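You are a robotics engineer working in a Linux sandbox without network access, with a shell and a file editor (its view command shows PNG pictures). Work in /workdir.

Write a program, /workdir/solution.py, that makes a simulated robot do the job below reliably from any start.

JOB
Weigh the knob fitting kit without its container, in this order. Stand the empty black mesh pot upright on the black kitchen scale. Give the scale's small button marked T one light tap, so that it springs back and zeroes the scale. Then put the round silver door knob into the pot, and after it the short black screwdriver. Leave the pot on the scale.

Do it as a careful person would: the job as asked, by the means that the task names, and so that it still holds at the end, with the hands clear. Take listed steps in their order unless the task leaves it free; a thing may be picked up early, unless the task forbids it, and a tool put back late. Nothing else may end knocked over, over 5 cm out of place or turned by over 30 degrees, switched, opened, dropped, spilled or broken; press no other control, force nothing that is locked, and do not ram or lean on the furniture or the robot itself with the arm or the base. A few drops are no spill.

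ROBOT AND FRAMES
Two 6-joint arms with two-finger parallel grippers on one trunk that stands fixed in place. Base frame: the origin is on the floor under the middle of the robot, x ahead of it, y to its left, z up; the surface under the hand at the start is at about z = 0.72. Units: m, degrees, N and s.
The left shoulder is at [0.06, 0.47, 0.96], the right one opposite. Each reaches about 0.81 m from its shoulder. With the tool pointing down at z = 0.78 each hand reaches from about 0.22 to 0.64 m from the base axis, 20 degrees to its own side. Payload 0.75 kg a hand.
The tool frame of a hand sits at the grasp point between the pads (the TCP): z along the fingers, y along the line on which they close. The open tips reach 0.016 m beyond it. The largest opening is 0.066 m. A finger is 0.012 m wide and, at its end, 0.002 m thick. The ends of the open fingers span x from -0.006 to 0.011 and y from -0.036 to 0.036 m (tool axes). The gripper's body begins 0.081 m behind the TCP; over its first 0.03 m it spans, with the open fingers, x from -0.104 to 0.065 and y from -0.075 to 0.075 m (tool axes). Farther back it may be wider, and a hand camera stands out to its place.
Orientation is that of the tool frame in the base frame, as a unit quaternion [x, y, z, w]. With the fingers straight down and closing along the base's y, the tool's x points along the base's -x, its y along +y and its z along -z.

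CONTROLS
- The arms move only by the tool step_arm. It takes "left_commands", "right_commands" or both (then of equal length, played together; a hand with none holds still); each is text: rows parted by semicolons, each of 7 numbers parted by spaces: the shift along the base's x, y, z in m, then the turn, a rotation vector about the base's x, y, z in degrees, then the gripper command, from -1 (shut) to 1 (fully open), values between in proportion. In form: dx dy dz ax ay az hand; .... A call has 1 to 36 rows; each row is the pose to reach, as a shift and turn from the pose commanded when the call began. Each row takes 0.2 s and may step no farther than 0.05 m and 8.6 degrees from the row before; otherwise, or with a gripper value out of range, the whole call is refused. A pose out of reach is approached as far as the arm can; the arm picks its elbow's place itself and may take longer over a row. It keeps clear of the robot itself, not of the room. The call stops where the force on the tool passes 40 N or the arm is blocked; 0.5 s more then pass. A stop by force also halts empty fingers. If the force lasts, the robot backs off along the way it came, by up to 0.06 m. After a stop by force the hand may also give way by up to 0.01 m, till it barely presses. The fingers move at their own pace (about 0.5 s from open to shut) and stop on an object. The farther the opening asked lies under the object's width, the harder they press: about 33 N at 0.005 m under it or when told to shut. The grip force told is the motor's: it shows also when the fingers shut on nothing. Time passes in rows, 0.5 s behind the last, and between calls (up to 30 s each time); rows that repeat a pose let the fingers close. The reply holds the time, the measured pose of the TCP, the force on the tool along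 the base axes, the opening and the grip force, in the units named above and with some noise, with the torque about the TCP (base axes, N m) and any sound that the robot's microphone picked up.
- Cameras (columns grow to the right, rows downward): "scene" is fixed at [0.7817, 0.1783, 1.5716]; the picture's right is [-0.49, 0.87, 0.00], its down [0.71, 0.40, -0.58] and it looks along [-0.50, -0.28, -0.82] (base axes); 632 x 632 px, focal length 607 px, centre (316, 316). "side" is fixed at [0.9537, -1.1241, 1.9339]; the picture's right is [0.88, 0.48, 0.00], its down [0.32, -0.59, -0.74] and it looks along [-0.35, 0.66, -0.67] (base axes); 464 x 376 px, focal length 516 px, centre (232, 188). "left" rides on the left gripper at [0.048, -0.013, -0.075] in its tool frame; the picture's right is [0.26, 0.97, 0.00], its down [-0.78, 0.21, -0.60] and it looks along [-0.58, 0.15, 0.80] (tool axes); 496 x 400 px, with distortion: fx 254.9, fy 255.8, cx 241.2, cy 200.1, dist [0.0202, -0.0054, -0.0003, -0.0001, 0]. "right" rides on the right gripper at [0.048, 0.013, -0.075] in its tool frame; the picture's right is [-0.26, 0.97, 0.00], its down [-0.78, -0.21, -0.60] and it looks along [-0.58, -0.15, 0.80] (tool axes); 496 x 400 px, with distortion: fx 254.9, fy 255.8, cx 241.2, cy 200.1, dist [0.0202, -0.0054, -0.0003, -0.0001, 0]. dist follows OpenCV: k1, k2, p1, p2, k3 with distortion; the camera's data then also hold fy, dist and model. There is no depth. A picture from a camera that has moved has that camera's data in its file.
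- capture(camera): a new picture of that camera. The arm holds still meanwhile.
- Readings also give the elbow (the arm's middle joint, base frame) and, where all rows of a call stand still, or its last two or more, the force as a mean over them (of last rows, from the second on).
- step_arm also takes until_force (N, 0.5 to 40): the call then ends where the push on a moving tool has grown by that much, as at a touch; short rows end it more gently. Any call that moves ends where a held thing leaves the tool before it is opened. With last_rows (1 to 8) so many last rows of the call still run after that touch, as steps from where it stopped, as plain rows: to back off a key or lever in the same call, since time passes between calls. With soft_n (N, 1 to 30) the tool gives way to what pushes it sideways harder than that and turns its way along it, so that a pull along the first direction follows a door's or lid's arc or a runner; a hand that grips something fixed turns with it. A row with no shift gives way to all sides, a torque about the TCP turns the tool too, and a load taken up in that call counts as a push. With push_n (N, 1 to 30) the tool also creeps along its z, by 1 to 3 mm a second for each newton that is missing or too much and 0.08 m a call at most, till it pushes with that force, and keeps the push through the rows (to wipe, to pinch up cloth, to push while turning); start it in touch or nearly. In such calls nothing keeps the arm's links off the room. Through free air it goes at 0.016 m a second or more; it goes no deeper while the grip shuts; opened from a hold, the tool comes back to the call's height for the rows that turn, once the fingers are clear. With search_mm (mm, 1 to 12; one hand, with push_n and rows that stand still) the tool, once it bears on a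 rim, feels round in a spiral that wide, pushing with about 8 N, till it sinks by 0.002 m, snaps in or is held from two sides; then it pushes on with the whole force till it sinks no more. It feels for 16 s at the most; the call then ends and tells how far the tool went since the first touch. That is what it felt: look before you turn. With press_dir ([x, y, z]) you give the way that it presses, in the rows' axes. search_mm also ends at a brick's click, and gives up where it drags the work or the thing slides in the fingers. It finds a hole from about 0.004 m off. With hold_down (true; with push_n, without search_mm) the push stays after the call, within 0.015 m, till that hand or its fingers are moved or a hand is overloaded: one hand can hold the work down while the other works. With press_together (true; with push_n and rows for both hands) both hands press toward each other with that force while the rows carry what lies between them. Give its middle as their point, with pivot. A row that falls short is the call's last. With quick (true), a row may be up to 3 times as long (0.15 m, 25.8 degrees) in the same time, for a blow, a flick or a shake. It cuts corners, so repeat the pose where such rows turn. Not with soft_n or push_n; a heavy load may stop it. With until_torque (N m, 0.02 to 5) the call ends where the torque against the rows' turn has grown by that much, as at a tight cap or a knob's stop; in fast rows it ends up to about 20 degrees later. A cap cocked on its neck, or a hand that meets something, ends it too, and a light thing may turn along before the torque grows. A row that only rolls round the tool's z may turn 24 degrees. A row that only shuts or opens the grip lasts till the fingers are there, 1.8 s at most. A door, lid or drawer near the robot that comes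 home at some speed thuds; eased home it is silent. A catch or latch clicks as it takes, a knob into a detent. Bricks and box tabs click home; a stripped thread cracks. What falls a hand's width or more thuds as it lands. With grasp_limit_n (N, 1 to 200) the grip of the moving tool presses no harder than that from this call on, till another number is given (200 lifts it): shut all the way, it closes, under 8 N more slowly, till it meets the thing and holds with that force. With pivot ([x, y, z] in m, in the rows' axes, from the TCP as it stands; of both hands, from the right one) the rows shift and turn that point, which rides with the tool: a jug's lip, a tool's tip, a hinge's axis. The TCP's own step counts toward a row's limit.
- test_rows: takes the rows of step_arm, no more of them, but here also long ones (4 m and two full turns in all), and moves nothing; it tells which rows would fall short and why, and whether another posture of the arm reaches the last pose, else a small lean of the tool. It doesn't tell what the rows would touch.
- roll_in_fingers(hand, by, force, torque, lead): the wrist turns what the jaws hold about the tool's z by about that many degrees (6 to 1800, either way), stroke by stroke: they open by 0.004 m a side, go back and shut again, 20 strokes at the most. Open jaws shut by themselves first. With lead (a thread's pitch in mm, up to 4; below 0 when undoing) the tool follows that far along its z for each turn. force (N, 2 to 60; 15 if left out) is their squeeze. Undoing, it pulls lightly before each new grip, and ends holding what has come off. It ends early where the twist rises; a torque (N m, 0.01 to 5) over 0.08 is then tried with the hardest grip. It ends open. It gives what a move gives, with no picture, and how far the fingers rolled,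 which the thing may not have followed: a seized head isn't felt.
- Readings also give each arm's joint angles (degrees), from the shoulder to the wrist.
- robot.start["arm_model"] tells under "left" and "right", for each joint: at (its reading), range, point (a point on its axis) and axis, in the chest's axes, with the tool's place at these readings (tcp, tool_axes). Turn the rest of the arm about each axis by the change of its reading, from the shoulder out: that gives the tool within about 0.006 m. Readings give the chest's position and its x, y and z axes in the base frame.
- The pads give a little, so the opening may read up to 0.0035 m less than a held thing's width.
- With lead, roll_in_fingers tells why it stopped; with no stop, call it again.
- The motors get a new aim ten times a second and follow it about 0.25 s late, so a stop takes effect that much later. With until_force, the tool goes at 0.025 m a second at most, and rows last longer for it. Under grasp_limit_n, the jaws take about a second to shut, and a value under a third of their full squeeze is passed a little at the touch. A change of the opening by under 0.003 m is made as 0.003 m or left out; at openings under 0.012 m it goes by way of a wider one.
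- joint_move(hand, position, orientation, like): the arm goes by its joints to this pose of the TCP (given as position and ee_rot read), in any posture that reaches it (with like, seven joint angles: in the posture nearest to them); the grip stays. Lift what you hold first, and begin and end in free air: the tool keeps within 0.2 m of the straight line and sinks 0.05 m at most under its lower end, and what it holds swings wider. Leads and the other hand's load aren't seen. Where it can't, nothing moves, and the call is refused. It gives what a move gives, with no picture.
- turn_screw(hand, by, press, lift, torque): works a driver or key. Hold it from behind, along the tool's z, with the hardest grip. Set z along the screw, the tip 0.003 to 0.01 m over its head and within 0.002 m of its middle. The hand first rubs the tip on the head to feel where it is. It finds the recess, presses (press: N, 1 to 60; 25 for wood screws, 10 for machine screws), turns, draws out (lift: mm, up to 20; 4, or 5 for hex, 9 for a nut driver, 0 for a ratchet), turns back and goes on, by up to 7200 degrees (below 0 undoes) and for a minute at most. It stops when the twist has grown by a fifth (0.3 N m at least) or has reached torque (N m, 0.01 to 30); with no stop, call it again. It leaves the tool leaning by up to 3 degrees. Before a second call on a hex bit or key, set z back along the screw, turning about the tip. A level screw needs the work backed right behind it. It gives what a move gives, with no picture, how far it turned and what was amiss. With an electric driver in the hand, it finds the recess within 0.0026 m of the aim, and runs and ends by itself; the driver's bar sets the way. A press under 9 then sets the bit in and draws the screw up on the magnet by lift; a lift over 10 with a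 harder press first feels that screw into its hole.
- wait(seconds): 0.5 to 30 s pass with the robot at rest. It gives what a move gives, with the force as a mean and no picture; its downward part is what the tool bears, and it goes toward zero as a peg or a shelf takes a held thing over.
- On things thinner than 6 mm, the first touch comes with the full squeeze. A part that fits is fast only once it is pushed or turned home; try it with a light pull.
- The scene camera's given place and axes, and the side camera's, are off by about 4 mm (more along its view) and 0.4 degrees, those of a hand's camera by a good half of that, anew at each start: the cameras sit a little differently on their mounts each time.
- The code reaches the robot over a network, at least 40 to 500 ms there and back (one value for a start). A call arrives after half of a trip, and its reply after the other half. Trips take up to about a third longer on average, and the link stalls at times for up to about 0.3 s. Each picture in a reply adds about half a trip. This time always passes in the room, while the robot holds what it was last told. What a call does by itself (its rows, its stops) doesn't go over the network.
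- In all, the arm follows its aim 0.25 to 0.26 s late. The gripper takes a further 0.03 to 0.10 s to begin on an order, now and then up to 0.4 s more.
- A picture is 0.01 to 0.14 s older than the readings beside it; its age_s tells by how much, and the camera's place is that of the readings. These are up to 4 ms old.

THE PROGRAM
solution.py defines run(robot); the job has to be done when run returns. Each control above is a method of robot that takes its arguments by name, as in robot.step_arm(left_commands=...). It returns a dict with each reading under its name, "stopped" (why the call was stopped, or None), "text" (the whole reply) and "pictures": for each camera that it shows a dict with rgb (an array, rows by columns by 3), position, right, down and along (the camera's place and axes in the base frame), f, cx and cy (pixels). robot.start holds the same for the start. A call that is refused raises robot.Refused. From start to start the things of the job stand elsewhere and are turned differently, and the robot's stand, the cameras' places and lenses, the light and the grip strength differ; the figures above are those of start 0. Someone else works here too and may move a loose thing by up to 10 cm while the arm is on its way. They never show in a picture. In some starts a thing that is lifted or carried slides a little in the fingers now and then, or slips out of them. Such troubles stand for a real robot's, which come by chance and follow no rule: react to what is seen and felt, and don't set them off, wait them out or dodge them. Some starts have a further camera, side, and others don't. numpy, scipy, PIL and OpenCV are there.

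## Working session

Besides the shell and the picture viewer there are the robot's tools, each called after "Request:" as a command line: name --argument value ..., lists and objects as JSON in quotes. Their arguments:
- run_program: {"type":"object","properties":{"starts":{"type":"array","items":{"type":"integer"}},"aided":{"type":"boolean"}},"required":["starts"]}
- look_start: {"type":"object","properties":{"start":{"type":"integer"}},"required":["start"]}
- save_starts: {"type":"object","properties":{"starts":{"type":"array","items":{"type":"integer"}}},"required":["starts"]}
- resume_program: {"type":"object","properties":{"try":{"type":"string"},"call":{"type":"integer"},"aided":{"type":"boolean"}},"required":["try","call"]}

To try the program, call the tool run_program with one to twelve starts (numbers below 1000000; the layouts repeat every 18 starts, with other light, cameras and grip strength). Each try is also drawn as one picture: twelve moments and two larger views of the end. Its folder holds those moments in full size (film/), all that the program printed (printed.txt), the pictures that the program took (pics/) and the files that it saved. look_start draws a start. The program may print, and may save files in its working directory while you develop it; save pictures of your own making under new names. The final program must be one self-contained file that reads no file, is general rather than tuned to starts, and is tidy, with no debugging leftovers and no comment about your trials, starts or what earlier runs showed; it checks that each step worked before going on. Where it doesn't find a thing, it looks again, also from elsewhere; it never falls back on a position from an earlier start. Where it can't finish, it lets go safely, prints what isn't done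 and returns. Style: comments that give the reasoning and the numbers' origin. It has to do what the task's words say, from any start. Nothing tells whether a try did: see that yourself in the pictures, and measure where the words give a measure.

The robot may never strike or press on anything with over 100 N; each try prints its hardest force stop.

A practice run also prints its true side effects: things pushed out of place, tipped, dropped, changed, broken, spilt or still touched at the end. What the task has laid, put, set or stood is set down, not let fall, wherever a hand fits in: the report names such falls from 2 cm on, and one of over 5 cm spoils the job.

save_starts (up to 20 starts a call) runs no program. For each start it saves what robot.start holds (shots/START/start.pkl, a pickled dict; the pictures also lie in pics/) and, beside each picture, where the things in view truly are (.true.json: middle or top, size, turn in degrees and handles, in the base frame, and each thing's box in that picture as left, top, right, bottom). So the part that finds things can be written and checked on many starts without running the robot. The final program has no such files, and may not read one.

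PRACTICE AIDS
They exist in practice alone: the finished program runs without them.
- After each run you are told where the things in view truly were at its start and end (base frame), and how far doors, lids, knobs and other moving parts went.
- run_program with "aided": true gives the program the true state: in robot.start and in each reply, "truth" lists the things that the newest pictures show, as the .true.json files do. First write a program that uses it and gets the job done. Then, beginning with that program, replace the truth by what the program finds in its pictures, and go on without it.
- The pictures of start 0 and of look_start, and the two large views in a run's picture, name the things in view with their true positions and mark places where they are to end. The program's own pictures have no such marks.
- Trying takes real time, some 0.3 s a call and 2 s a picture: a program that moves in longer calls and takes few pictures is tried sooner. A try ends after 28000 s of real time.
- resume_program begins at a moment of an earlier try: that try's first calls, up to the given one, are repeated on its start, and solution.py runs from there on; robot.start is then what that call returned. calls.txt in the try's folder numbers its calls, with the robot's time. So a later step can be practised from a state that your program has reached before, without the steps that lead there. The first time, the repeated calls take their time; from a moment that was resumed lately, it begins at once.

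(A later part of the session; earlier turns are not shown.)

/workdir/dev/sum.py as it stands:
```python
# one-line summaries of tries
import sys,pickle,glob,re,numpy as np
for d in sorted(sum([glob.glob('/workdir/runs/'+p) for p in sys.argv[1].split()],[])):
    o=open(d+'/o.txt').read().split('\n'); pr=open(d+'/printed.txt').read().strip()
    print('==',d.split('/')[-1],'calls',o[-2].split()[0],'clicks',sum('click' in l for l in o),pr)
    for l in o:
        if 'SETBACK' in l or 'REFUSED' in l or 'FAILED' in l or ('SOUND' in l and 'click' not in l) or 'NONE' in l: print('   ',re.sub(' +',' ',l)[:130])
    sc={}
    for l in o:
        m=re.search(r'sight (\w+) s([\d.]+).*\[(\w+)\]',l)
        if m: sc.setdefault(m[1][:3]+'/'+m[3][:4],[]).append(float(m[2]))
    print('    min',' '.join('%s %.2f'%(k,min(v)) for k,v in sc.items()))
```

Request:
run_program --starts '[42,43,44,45,46,47,48,49,50,51,52,53]'

```text
start 42: the program ran to its end; ended at 258 s after 138 calls; force stops 0; side effects: none; picture: runs/035_start42/film.png
truly, at the start (base frame, m): pen pot middle [0.435, -0.363, 0.769], turned -102.0 degrees; kitchen scale pan top [0.418, -0.05, 0.738], turned -90.0 degrees; kitchen scale tare button middle [0.314, -0.105, 0.739], slid to -0.0 (shut 0.0, open 0.002); spare door knob middle [0.375, 0.152, 0.734], turned -43.0 degrees; stubby screwdriver middle [0.439, 0.142, 0.736], turned 77.0 degrees; kitchen scale middle [0.4, -0.05, 0.729], turned -90.0 degrees
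truly, at the end (base frame, m): pen pot middle [0.422, -0.054, 0.787], turned -82.0 degrees; kitchen scale pan top [0.418, -0.05, 0.738], turned -90.0 degrees; kitchen scale tare button middle [0.314, -0.105, 0.739], slid to -0.0 (shut 0.0, open 0.002); spare door knob middle [0.435, -0.07, 0.756], turned -7.0 degrees; stubby screwdriver middle [0.429, -0.056, 0.79], turned 178.0 degrees; cordless screwdriver middle [0.61, 0.436, 0.741], turned 8.0 degrees; screwdriver battery middle [0.621, 0.36, 0.741], turned 8.0 degrees; left door release clip middle [0.722, -0.565, 0.812], turned to -0.0 degrees (shut 0.0, open 16.0); padded batten middle [0.7, -0.265, 0.743], turned -89.0 degrees; kitchen scale middle [0.4, -0.05, 0.729], turned -90.0 degrees; left door panel middle [0.696, -0.175, 0.78], turned 1.0 degrees
truly, parts that move: kitchen scale tare button slides from 0 (shut) to 2 (open) mm: -0 at the start, -0 to -0 on the way, -0 at the end; left door release clip turns from 0 (shut) to 16 (open) degrees: -0 at the start, -0 to -0 on the way, -0 at the end; screwdriver reverse button slides from 0 (shut) to 3 (open) mm: -0 at the start, -0 to -0 on the way, -0 at the end; screwdriver forward button slides from 0 (shut) to 3 (open) mm: -0 at the start, -0 to -0 on the way, -0 at the end; screwdriver bit holder turns from 0 (shut) to 360 (open) degrees: 0 at the start, 0 to 0 on the way, 0 at the end

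start 43: the program ran to its end; ended at 249 s after 136 calls; force stops 0; side effects: none; picture: runs/035_start43/film.png
truly, at the start (base frame, m): pen pot middle [0.367, -0.243, 0.769], turned -23.0 degrees; kitchen scale pan top [0.418, -0.05, 0.738], turned -90.0 degrees; kitchen scale tare button middle [0.314, -0.105, 0.739], slid to -0.0 (shut 0.0, open 0.002); spare door knob middle [0.315, 0.226, 0.734], turned 78.0 degrees; stubby screwdriver middle [0.442, 0.267, 0.736], turned 166.0 degrees; kitchen scale middle [0.4, -0.05, 0.729], turned -90.0 degrees; screwdriver battery middle [0.621, 0.36, 0.741], turned 8.0 degrees
truly, at the end (base frame, m): pen pot middle [0.42, -0.054, 0.787], turned -34.0 degrees; kitchen scale pan top [0.418, -0.05, 0.738], turned -90.0 degrees; kitchen scale tare button middle [0.314, -0.105, 0.739], slid to -0.0 (shut 0.0, open 0.002); spare door knob middle [0.426, -0.064, 0.756], turned 69.0 degrees; stubby screwdriver middle [0.424, -0.048, 0.782], turned 82.0 degrees; cordless screwdriver middle [0.611, 0.436, 0.741], turned 8.0 degrees; screwdriver battery middle [0.621, 0.36, 0.741], turned 8.0 degrees; left door release clip middle [0.722, -0.565, 0.812], turned to -0.0 degrees (shut 0.0, open 16.0); padded batten middle [0.7, -0.265, 0.743], turned -89.0 degrees; kitchen scale middle [0.4, -0.05, 0.729], turned -90.0 degrees; left door panel middle [0.696, -0.175, 0.78], turned 1.0 degrees
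truly, parts that move: kitchen scale tare button slides from 0 (shut) to 2 (open) mm: -0 at the start, -0 to -0 on the way, -0 at the end; left door release clip turns from 0 (shut) to 16 (open) degrees: -0 at the start, -0 to -0 on the way, -0 at the end; screwdriver reverse button slides from 0 (shut) to 3 (open) mm: -0 at the start, -0 to -0 on the way, -0 at the end; screwdriver forward button slides from 0 (shut) to 3 (open) mm: -0 at the start, -0 to -0 on the way, -0 at the end; screwdriver bit holder turns from 0 (shut) to 360 (open) degrees: 0 at the start, 0 to 0 on the way, 0 at the end

start 44: the program ran to its end; ended at 242 s after 139 calls; force stops 0; side effects: none; picture: runs/035_start44/film.png
truly, at the start (base frame, m): pen pot middle [0.497, -0.346, 0.769], turned 95.0 degrees; kitchen scale pan top [0.468, -0.05, 0.738], turned -90.0 degrees; kitchen scale tare button middle [0.364, -0.105, 0.739], slid to -0.0 (shut 0.0, open 0.002); spare door knob middle [0.398, 0.166, 0.734], turned 4.0 degrees; stubby screwdriver middle [0.484, 0.237, 0.736], turned 112.0 degrees; kitchen scale middle [0.45, -0.05, 0.729], turned -90.0 degrees
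truly, at the end (base frame, m): pen pot middle [0.457, -0.038, 0.787], turned 34.0 degrees; kitchen scale pan top [0.468, -0.05, 0.738], turned -90.0 degrees; kitchen scale tare button middle [0.364, -0.105, 0.739], slid to -0.0 (shut 0.0, open 0.002); spare door knob middle [0.45, -0.047, 0.756], turned 48.0 degrees; stubby screwdriver middle [0.461, -0.032, 0.782], turned 89.0 degrees; cordless screwdriver middle [0.66, 0.436, 0.741], turned 8.0 degrees; screwdriver battery middle [0.671, 0.36, 0.741], turned 8.0 degrees; kitchen scale middle [0.45, -0.05, 0.729], turned -90.0 degrees
truly, parts that move: kitchen scale tare button slides from 0 (shut) to 2 (open) mm: -0 at the start, -0 to -0 on the way, -0 at the end; screwdriver bit holder turns from 0 (shut) to 360 (open) degrees: 0 at the start, 0 to 0 on the way, 0 at the end; screwdriver reverse button slides from 0 (shut) to 3 (open) mm: -0 at the start, -0 to -0 on the way, -0 at the end; screwdriver forward button slides from 0 (shut) to 3 (open) mm: -0 at the start, -0 to -0 on the way, -0 at the end

start 45: the program ran to its end; ended at 262 s after 142 calls; force stops 0; side effects: none; picture: runs/035_start45/film.png
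truly, at the start (base frame, m): pen pot middle [0.418, -0.283, 0.769], turned -35.0 degrees; kitchen scale pan top [0.468, -0.1, 0.738], turned -90.0 degrees; kitchen scale tare button middle [0.364, -0.155, 0.739], slid to -0.0 (shut 0.0, open 0.002); spare door knob middle [0.523, 0.058, 0.734], turned -23.0 degrees; stubby screwdriver middle [0.479, 0.213, 0.736], turned -133.0 degrees; kitchen scale middle [0.45, -0.1, 0.729], turned -90.0 degrees
truly, at the end (base frame, m): pen pot middle [0.459, -0.086, 0.787], turned -55.0 degrees; kitchen scale pan top [0.468, -0.1, 0.738], turned -90.0 degrees; kitchen scale tare button middle [0.364, -0.155, 0.739], slid to -0.0 (shut 0.0, open 0.002); spare door knob middle [0.47, -0.099, 0.761], turned -68.0 degrees; stubby screwdriver middle [0.456, -0.08, 0.782], turned 100.0 degrees; cordless screwdriver middle [0.661, 0.386, 0.741], turned 8.0 degrees; screwdriver battery middle [0.671, 0.31, 0.741], turned 8.0 degrees; kitchen scale middle [0.45, -0.1, 0.729], turned -90.0 degrees; sponge middle [0.45, 0.74, 0.736]
truly, parts that move: kitchen scale tare button slides from 0 (shut) to 2 (open) mm: -0 at the start, -0 to -0 on the way, -0 at the end; screwdriver forward button slides from 0 (shut) to 3 (open) mm: -0 at the start, -0 to -0 on the way, -0 at the end; screwdriver reverse button slides from 0 (shut) to 3 (open) mm: -0 at the start, -0 to -0 on the way, -0 at the end; screwdriver bit holder turns from 0 (shut) to 360 (open) degrees: 0 at the start, 0 to 0 on the way, 0 at the end

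start 46: the program ran to its end; ended at 240 s after 139 calls; force stops 0; side effects: none; picture: runs/035_start46/film.png
truly, at the start (base frame, m): pen pot middle [0.487, -0.345, 0.769], turned 76.0 degrees; kitchen scale pan top [0.468, -0.05, 0.738], turned -90.0 degrees; kitchen scale tare button middle [0.364, -0.105, 0.739], slid to -0.0 (shut 0.0, open 0.002); spare door knob middle [0.346, 0.167, 0.734], turned -121.0 degrees; stubby screwdriver middle [0.495, 0.099, 0.736], turned 42.0 degrees; kitchen scale middle [0.45, -0.05, 0.729], turned -90.0 degrees
truly, at the end (base frame, m): pen pot middle [0.455, -0.031, 0.787], turned 64.0 degrees; kitchen scale pan top [0.468, -0.05, 0.738], turned -90.0 degrees; kitchen scale tare button middle [0.364, -0.105, 0.739], slid to -0.0 (shut 0.0, open 0.002); spare door knob middle [0.457, -0.038, 0.756], turned -109.0 degrees; stubby screwdriver middle [0.45, -0.029, 0.782], turned 176.0 degrees; cordless screwdriver middle [0.661, 0.436, 0.741], turned 8.0 degrees; screwdriver battery middle [0.671, 0.36, 0.741], turned 8.0 degrees; kitchen scale middle [0.45, -0.05, 0.729], turned -90.0 degrees
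truly, parts that move: kitchen scale tare button slides from 0 (shut) to 2 (open) mm: -0 at the start, -0 to -0 on the way, -0 at the end; screwdriver bit holder turns from 0 (shut) to 360 (open) degrees: 0 at the start, 0 to 0 on the way, 0 at the end; screwdriver reverse button slides from 0 (shut) to 3 (open) mm: -0 at the start, -0 to -0 on the way, -0 at the end; screwdriver forward button slides from 0 (shut) to 3 (open) mm: -0 at the start, -0 to -0 on the way, -0 at the end; left door release clip turns from 0 (shut) to 16 (open) degrees: -0 at the start, -0 to -0 on the way, -0 at the end

start 47: the program ran to its end; ended at 252 s after 134 calls; force stops 0; side effects: none; picture: runs/035_start47/film.png
truly, at the start (base frame, m): pen pot middle [0.421, -0.263, 0.769], turned 0.0 degrees; kitchen scale pan top [0.468, 0.0, 0.738], turned -90.0 degrees; kitchen scale tare button middle [0.364, -0.055, 0.739], slid to -0.0 (shut 0.0, open 0.002); spare door knob middle [0.549, 0.124, 0.734], turned -77.0 degrees; stubby screwdriver middle [0.53, 0.248, 0.736], turned -85.0 degrees; kitchen scale middle [0.45, 0.0, 0.729], turned -90.0 degrees
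truly, at the end (base frame, m): pen pot middle [0.47, -0.002, 0.787], turned -40.0 degrees; kitchen scale pan top [0.468, 0.0, 0.738], turned -90.0 degrees; kitchen scale tare button middle [0.364, -0.055, 0.739], slid to -0.0 (shut 0.0, open 0.002); spare door knob middle [0.48, -0.012, 0.756], turned -106.0 degrees; stubby screwdriver middle [0.473, -0.002, 0.788], turned -177.0 degrees; screwdriver reverse button middle [0.657, 0.509, 0.763], slid to -0.0 (shut 0.0, open 0.003); screwdriver battery middle [0.671, 0.41, 0.741], turned 8.0 degrees; screwdriver forward button middle [0.654, 0.53, 0.763], slid to -0.0 (shut 0.0, open 0.003); cordless screwdriver middle [0.66, 0.486, 0.741], turned 8.0 degrees; screwdriver bit holder middle [0.647, 0.58, 0.741], turned to 0.0 degrees (shut 0.0, open 360.0); left door release clip middle [0.772, -0.515, 0.812], turned to -0.0 degrees (shut 0.0, open 16.0)
truly, parts that move: kitchen scale tare button slides from 0 (shut) to 2 (open) mm: -0 at the start, -0 to -0 on the way, -0 at the end; screwdriver reverse button slides from 0 (shut) to 3 (open) mm: -0 at the start, -0 to -0 on the way, -0 at the end; screwdriver forward button slides from 0 (shut) to 3 (open) mm: -0 at the start, -0 to -0 on the way, -0 at the end; screwdriver bit holder turns from 0 (shut) to 360 (open) degrees: 0 at the start, 0 to 0 on the way, 0 at the end; left door release clip turns from 0 (shut) to 16 (open) degrees: -0 at the start, -0 to -0 on the way, -0 at the end

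start 48: the program ran to its end; ended at 275 s after 136 calls; force stops 0; side effects: none; picture: runs/035_start48/film.png
truly, at the start (base frame, m): pen pot middle [0.407, -0.256, 0.769], turned -66.0 degrees; kitchen scale pan top [0.468, -0.05, 0.738], turned -90.0 degrees; kitchen scale tare button middle [0.364, -0.105, 0.739], slid to -0.0 (shut 0.0, open 0.002); spare door knob middle [0.5, 0.08, 0.734], turned -125.0 degrees; stubby screwdriver middle [0.456, 0.175, 0.736], turned -42.0 degrees; kitchen scale middle [0.45, -0.05, 0.729], turned -90.0 degrees
truly, at the end (base frame, m): pen pot middle [0.459, -0.033, 0.787], turned -98.0 degrees; kitchen scale pan top [0.468, -0.05, 0.738], turned -90.0 degrees; kitchen scale tare button middle [0.364, -0.105, 0.739], slid to -0.0 (shut 0.0, open 0.002); spare door knob middle [0.46, -0.03, 0.756], turned -95.0 degrees; stubby screwdriver middle [0.453, -0.03, 0.782], turned 175.0 degrees; cordless screwdriver middle [0.66, 0.436, 0.741], turned 8.0 degrees; screwdriver battery middle [0.671, 0.36, 0.741], turned 8.0 degrees; kitchen scale middle [0.45, -0.05, 0.729], turned -90.0 degrees
truly, parts that move: kitchen scale tare button slides from 0 (shut) to 2 (open) mm: -0 at the start, -0 to -0 on the way, -0 at the end; screwdriver forward button slides from 0 (shut) to 3 (open) mm: -0 at the start, -0 to -0 on the way, -0 at the end; screwdriver reverse button slides from 0 (shut) to 3 (open) mm: -0 at the start, -0 to -0 on the way, -0 at the end; screwdriver bit holder turns from 0 (shut) to 360 (open) degrees: 0 at the start, 0 to 0 on the way, 0 at the end

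start 49: the program ran to its end; ended at 263 s after 134 calls; force stops 0; side effects: none; picture: runs/035_start49/film.png
truly, at the start (base frame, m): pen pot middle [0.45, -0.355, 0.769], turned -45.0 degrees; kitchen scale pan top [0.418, -0.1, 0.738], turned -90.0 degrees; kitchen scale tare button middle [0.314, -0.155, 0.739], slid to -0.0 (shut 0.0, open 0.002); spare door knob middle [0.488, 0.128, 0.734], turned -179.0 degrees; stubby screwdriver middle [0.392, 0.167, 0.736], turned 154.0 degrees; kitchen scale middle [0.4, -0.1, 0.729], turned -90.0 degrees; left door panel middle [0.696, -0.225, 0.78], turned 1.0 degrees; padded batten middle [0.7, 0.045, 0.743], turned -91.0 degrees; padded batten middle [0.7, -0.315, 0.743], turned -89.0 degrees
truly, at the end (base frame, m): pen pot middle [0.406, -0.081, 0.787], turned -12.0 degrees; kitchen scale pan top [0.418, -0.1, 0.738], turned -90.0 degrees; kitchen scale tare button middle [0.314, -0.155, 0.739], slid to -0.0 (shut 0.0, open 0.002); spare door knob middle [0.415, -0.099, 0.756], turned 149.0 degrees; stubby screwdriver middle [0.409, -0.075, 0.781], turned 79.0 degrees; screwdriver reverse button middle [0.607, 0.408, 0.763], slid to -0.0 (shut 0.0, open 0.003); screwdriver forward button middle [0.604, 0.43, 0.763], slid to -0.0 (shut 0.0, open 0.003); cordless screwdriver middle [0.611, 0.386, 0.741], turned 8.0 degrees; screwdriver battery middle [0.621, 0.31, 0.741], turned 8.0 degrees; kitchen scale middle [0.4, -0.1, 0.729], turned -90.0 degrees; padded batten middle [0.7, -0.315, 0.743], turned -89.0 degrees; left door panel middle [0.696, -0.225, 0.78], turned 1.0 degrees; sponge middle [0.4, 0.74, 0.736]; left door release clip middle [0.722, -0.615, 0.812], turned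 to -0.0 degrees (shut 0.0, open 16.0)
truly, parts that move: kitchen scale tare button slides from 0 (shut) to 2 (open) mm: -0 at the start, -0 to -0 on the way, -0 at the end; screwdriver reverse button slides from 0 (shut) to 3 (open) mm: -0 at the start, -0 to -0 on the way, -0 at the end; screwdriver forward button slides from 0 (shut) to 3 (open) mm: -0 at the start, -0 to -0 on the way, -0 at the end; screwdriver bit holder turns from 0 (shut) to 360 (open) degrees: 0 at the start, 0 to 0 on the way, 0 at the end; left door release clip turns from 0 (shut) to 16 (open) degrees: -0 at the start, -0 to -0 on the way, -0 at the end

start 50: the program ran to its end; ended at 237 s after 135 calls; force stops 0; side effects: none; picture: runs/035_start50/film.png
truly, at the start (base frame, m): pen pot middle [0.448, -0.354, 0.769], turned -94.0 degrees; kitchen scale pan top [0.418, -0.05, 0.738], turned -90.0 degrees; kitchen scale tare button middle [0.314, -0.105, 0.739], slid to -0.0 (shut 0.0, open 0.002); spare door knob middle [0.388, 0.148, 0.734], turned 0.0 degrees; stubby screwdriver middle [0.376, 0.245, 0.736], turned 39.0 degrees; kitchen scale middle [0.4, -0.05, 0.729], turned -90.0 degrees
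truly, at the end (base frame, m): pen pot middle [0.417, -0.049, 0.787], turned -87.0 degrees; kitchen scale pan top [0.418, -0.05, 0.738], turned -90.0 degrees; kitchen scale tare button middle [0.314, -0.105, 0.739], slid to -0.0 (shut 0.0, open 0.002); spare door knob middle [0.421, -0.058, 0.756], turned 38.0 degrees; stubby screwdriver middle [0.415, -0.043, 0.782], turned 78.0 degrees; screwdriver reverse button middle [0.607, 0.459, 0.763], slid to -0.0 (shut 0.0, open 0.003); screwdriver forward button middle [0.604, 0.48, 0.763], slid to -0.0 (shut 0.0, open 0.003); cordless screwdriver middle [0.61, 0.436, 0.741], turned 8.0 degrees; screwdriver battery middle [0.621, 0.36, 0.741], turned 8.0 degrees; screwdriver bit holder middle [0.597, 0.53, 0.741], turned to 0.0 degrees (shut 0.0, open 360.0); left door release clip middle [0.722, -0.565, 0.812], turned to -0.0 degrees (shut 0.0, open 16.0); padded batten middle [0.7, -0.265, 0.743], turned -89.0 degrees; kitchen scale middle [0.4, -0.05, 0.729], turned -90.0 degrees; left door panel middle [0.696, -0.175, 0.78], turned 1.0 degrees
truly, parts that move: kitchen scale tare button slides from 0 (shut) to 2 (open) mm: -0 at the start, -0 to -0 on the way, -0 at the end; screwdriver reverse button slides from 0 (shut) to 3 (open) mm: -0 at the start, -0 to -0 on the way, -0 at the end; screwdriver forward button slides from 0 (shut) to 3 (open) mm: -0 at the start, -0 to -0 on the way, -0 at the end; screwdriver bit holder turns from 0 (shut) to 360 (open) degrees: 0 at the start, 0 to 0 on the way, 0 at the end; left door release clip turns from 0 (shut) to 16 (open) degrees: -0 at the start, -0 to -0 on the way, -0 at the end

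start 51: the program ran to its end; ended at 236 s after 141 calls; force stops 0; side effects: none; picture: runs/035_start51/film.png
truly, at the start (base frame, m): pen pot middle [0.484, -0.364, 0.769], turned 82.0 degrees; kitchen scale pan top [0.468, -0.05, 0.738], turned -90.0 degrees; kitchen scale tare button middle [0.364, -0.105, 0.739], slid to -0.0 (shut 0.0, open 0.002); spare door knob middle [0.389, 0.254, 0.734], turned -69.0 degrees; stubby screwdriver middle [0.508, 0.213, 0.736], turned 131.0 degrees; kitchen scale middle [0.45, -0.05, 0.729], turned -90.0 degrees
truly, at the end (base frame, m): pen pot middle [0.452, -0.038, 0.787], turned 76.0 degrees; kitchen scale pan top [0.468, -0.05, 0.738], turned -90.0 degrees; kitchen scale tare button middle [0.364, -0.105, 0.739], slid to -0.0 (shut 0.0, open 0.002); spare door knob middle [0.457, -0.044, 0.756], turned -55.0 degrees; stubby screwdriver middle [0.451, -0.032, 0.782], turned 91.0 degrees; cordless screwdriver middle [0.661, 0.436, 0.741], turned 8.0 degrees; screwdriver battery middle [0.671, 0.36, 0.741], turned 8.0 degrees; kitchen scale middle [0.45, -0.05, 0.729], turned -90.0 degrees
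truly, parts that move: kitchen scale tare button slides from 0 (shut) to 2 (open) mm: -0 at the start, -0 to -0 on the way, -0 at the end; screwdriver bit holder turns from 0 (shut) to 360 (open) degrees: 0 at the start, 0 to 0 on the way, 0 at the end; screwdriver reverse button slides from 0 (shut) to 3 (open) mm: -0 at the start, -0 to -0 on the way, -0 at the end; screwdriver forward button slides from 0 (shut) to 3 (open) mm: -0 at the start, -0 to -0 on the way, -0 at the end; left door release clip turns from 0 (shut) to 16 (open) degrees: -0 at the start, -0 to -0 on the way, -0 at the end

start 52: the program ran to its end; ended at 241 s after 133 calls; force stops 0; side effects: none; picture: runs/035_start52/film.png
truly, at the start (base frame, m): pen pot middle [0.559, -0.325, 0.769], turned 151.0 degrees; kitchen scale pan top [0.518, -0.05, 0.738], turned -90.0 degrees; kitchen scale tare button middle [0.414, -0.105, 0.739], slid to -0.0 (shut 0.0, open 0.002); spare door knob middle [0.511, 0.211, 0.734], turned 131.0 degrees; stubby screwdriver middle [0.583, 0.291, 0.736], turned 154.0 degrees; kitchen scale middle [0.5, -0.05, 0.729], turned -90.0 degrees
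truly, at the end (base frame, m): pen pot middle [0.504, -0.034, 0.787], turned 148.0 degrees; kitchen scale pan top [0.518, -0.05, 0.738], turned -90.0 degrees; kitchen scale tare button middle [0.414, -0.105, 0.739], slid to -0.0 (shut 0.0, open 0.002); spare door knob middle [0.504, -0.042, 0.756], turned 167.0 degrees; stubby screwdriver middle [0.502, -0.027, 0.782], turned 96.0 degrees; cordless screwdriver middle [0.711, 0.436, 0.741], turned 8.0 degrees; screwdriver battery middle [0.721, 0.36, 0.741], turned 8.0 degrees
truly, parts that move: kitchen scale tare button slides from 0 (shut) to 2 (open) mm: -0 at the start, -0 to -0 on the way, -0 at the end; screwdriver reverse button slides from 0 (shut) to 3 (open) mm: -0 at the start, -0 to -0 on the way, -0 at the end; screwdriver forward button slides from 0 (shut) to 3 (open) mm: -0 at the start, -0 to -0 on the way, -0 at the end; left door release clip turns from 0 (shut) to 16 (open) degrees: -0 at the start, -0 to -0 on the way, -0 at the end; screwdriver bit holder turns from 0 (shut) to 360 (open) degrees: 0 at the start, 0 to 0 on the way, 0 at the end

start 53: the program ran to its end; ended at 254 s after 142 calls; force stops 0; side effects: none; picture: runs/035_start53/film.png
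truly, at the start (base frame, m): pen pot middle [0.373, -0.368, 0.769], turned -94.0 degrees; kitchen scale pan top [0.418, -0.05, 0.738], turned -90.0 degrees; kitchen scale tare button middle [0.314, -0.105, 0.739], slid to -0.0 (shut 0.0, open 0.002); spare door knob middle [0.384, 0.258, 0.734], turned -50.0 degrees; stubby screwdriver middle [0.375, 0.101, 0.736], turned -91.0 degrees; kitchen scale middle [0.4, -0.05, 0.729], turned -90.0 degrees
truly, at the end (base frame, m): pen pot middle [0.419, -0.052, 0.787], turned -91.0 degrees; kitchen scale pan top [0.418, -0.05, 0.738], turned -90.0 degrees; kitchen scale tare button middle [0.314, -0.105, 0.739], slid to -0.0 (shut 0.0, open 0.002); spare door knob middle [0.427, -0.067, 0.756], turned -26.0 degrees; stubby screwdriver middle [0.424, -0.054, 0.789], turned 178.0 degrees; screwdriver reverse button middle [0.607, 0.458, 0.763], slid to -0.0 (shut 0.0, open 0.003); screwdriver forward button middle [0.604, 0.48, 0.763], slid to -0.0 (shut 0.0, open 0.003); cordless screwdriver middle [0.611, 0.436, 0.741], turned 8.0 degrees; screwdriver battery middle [0.621, 0.36, 0.741], turned 8.0 degrees; screwdriver bit holder middle [0.597, 0.53, 0.741], turned to 0.0 degrees (shut 0.0, open 360.0); left door release clip middle [0.722, -0.565, 0.812], turned to -0.0 degrees (shut 0.0, open 16.0); padded batten middle [0.7, -0.265, 0.743], turned -89.0 degrees; kitchen scale middle [0.4, -0.05, 0.729], turned -90.0 degrees
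truly, parts that move: kitchen scale tare button slides from 0 (shut) to 2 (open) mm: -0 at the start, -0 to -0 on the way, -0 at the end; screwdriver reverse button slides from 0 (shut) to 3 (open) mm: -0 at the start, -0 to -0 on the way, -0 at the end; screwdriver forward button slides from 0 (shut) to 3 (open) mm: -0 at the start, -0 to -0 on the way, -0 at the end; screwdriver bit holder turns from 0 (shut) to 360 (open) degrees: 0 at the start, 0 to 0 on the way, 0 at the end; left door release clip turns from 0 (shut) to 16 (open) degrees: -0 at the start, -0 to -0 on the way, -0 at the end
```

```bash
cd /workdir; python3 dev/sum.py '035_*' | cut -c1-170
```

```text
== 035_start42 calls 138 clicks 1 
    min pot/clos 0.93 sca/undi 0.98 sca/insp 0.86 pot/insp 0.59 pot/undi 0.60 kno/clos 0.92 scr/clos 0.76
== 035_start43 calls 136 clicks 1 
    min pot/clos 0.81 sca/undi 0.99 sca/insp 0.91 pot/insp 0.56 pot/undi 0.45 kno/clos 0.87 scr/clos 0.84
== 035_start44 calls 139 clicks 1 
    min pot/clos 0.90 sca/undi 0.99 sca/insp 0.87 pot/insp 0.66 pot/undi 0.52 kno/clos 0.89 scr/clos 0.73
== 035_start45 calls 142 clicks 1 
     80 155.2 sight NONE knob s0.00 v1.00 [536. 46. 723.] [close_in] 
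     82 158.8 sight NONE knob s0.00 v1.00 [519. 36. 720.] [close_in] 
    min pot/clos 0.75 sca/undi 0.69 sca/insp 0.95 pot/insp 0.57 pot/undi 0.51 kno/clos 0.88 scr/clos 0.79
== 035_start46 calls 139 clicks 1 
    min pot/clos 0.94 sca/undi 0.98 sca/insp 0.91 pot/insp 0.59 pot/undi 0.58 kno/clos 0.81 scr/clos 0.75
== 035_start47 calls 134 clicks 1 
    min pot/clos 0.97 sca/undi 1.00 sca/insp 0.88 pot/insp 0.56 pot/undi 0.50 kno/clos 0.85 scr/clos 0.77
== 035_start48 calls 136 clicks 1 
    min pot/clos 0.80 sca/undi 1.00 sca/insp 0.86 pot/insp 0.61 pot/undi 0.50 kno/clos 0.92 scr/clos 0.74
== 035_start49 calls 134 clicks 1 
    min pot/clos 0.95 sca/undi 0.98 sca/insp 0.88 pot/insp 0.64 pot/undi 0.53 kno/clos 0.87 scr/clos 0.82
== 035_start50 calls 135 clicks 1 
    min pot/clos 0.89 sca/undi 0.99 sca/insp 0.92 pot/insp 0.59 pot/undi 0.55 kno/clos 0.91 scr/clos 0.78
== 035_start51 calls 141 clicks 1 
    min pot/clos 0.93 sca/undi 1.00 sca/insp 0.87 pot/insp 0.64 pot/undi 0.56 kno/clos 0.85 scr/clos 0.66
== 035_start52 calls 133 clicks 1 
    min pot/clos 0.84 sca/undi 1.00 sca/insp 0.98 pot/insp 0.62 pot/undi 0.51 kno/clos 0.91 scr/clos 0.68
== 035_start53 calls 142 clicks 1 
    110 196.9 sight NONE screwdriver s0.00 v1.00 [380. 134. 733.] [close_in] 
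    112 202.2 sight NONE screwdriver s0.00 v1.00 [375. 144. 736.] [close_in] 
    min pot/clos 0.89 sca/undi 1.00 sca/insp 0.87 pot/insp 0.55 pot/undi 0.37 kno/clos 0.93 scr/clos 0.82
```

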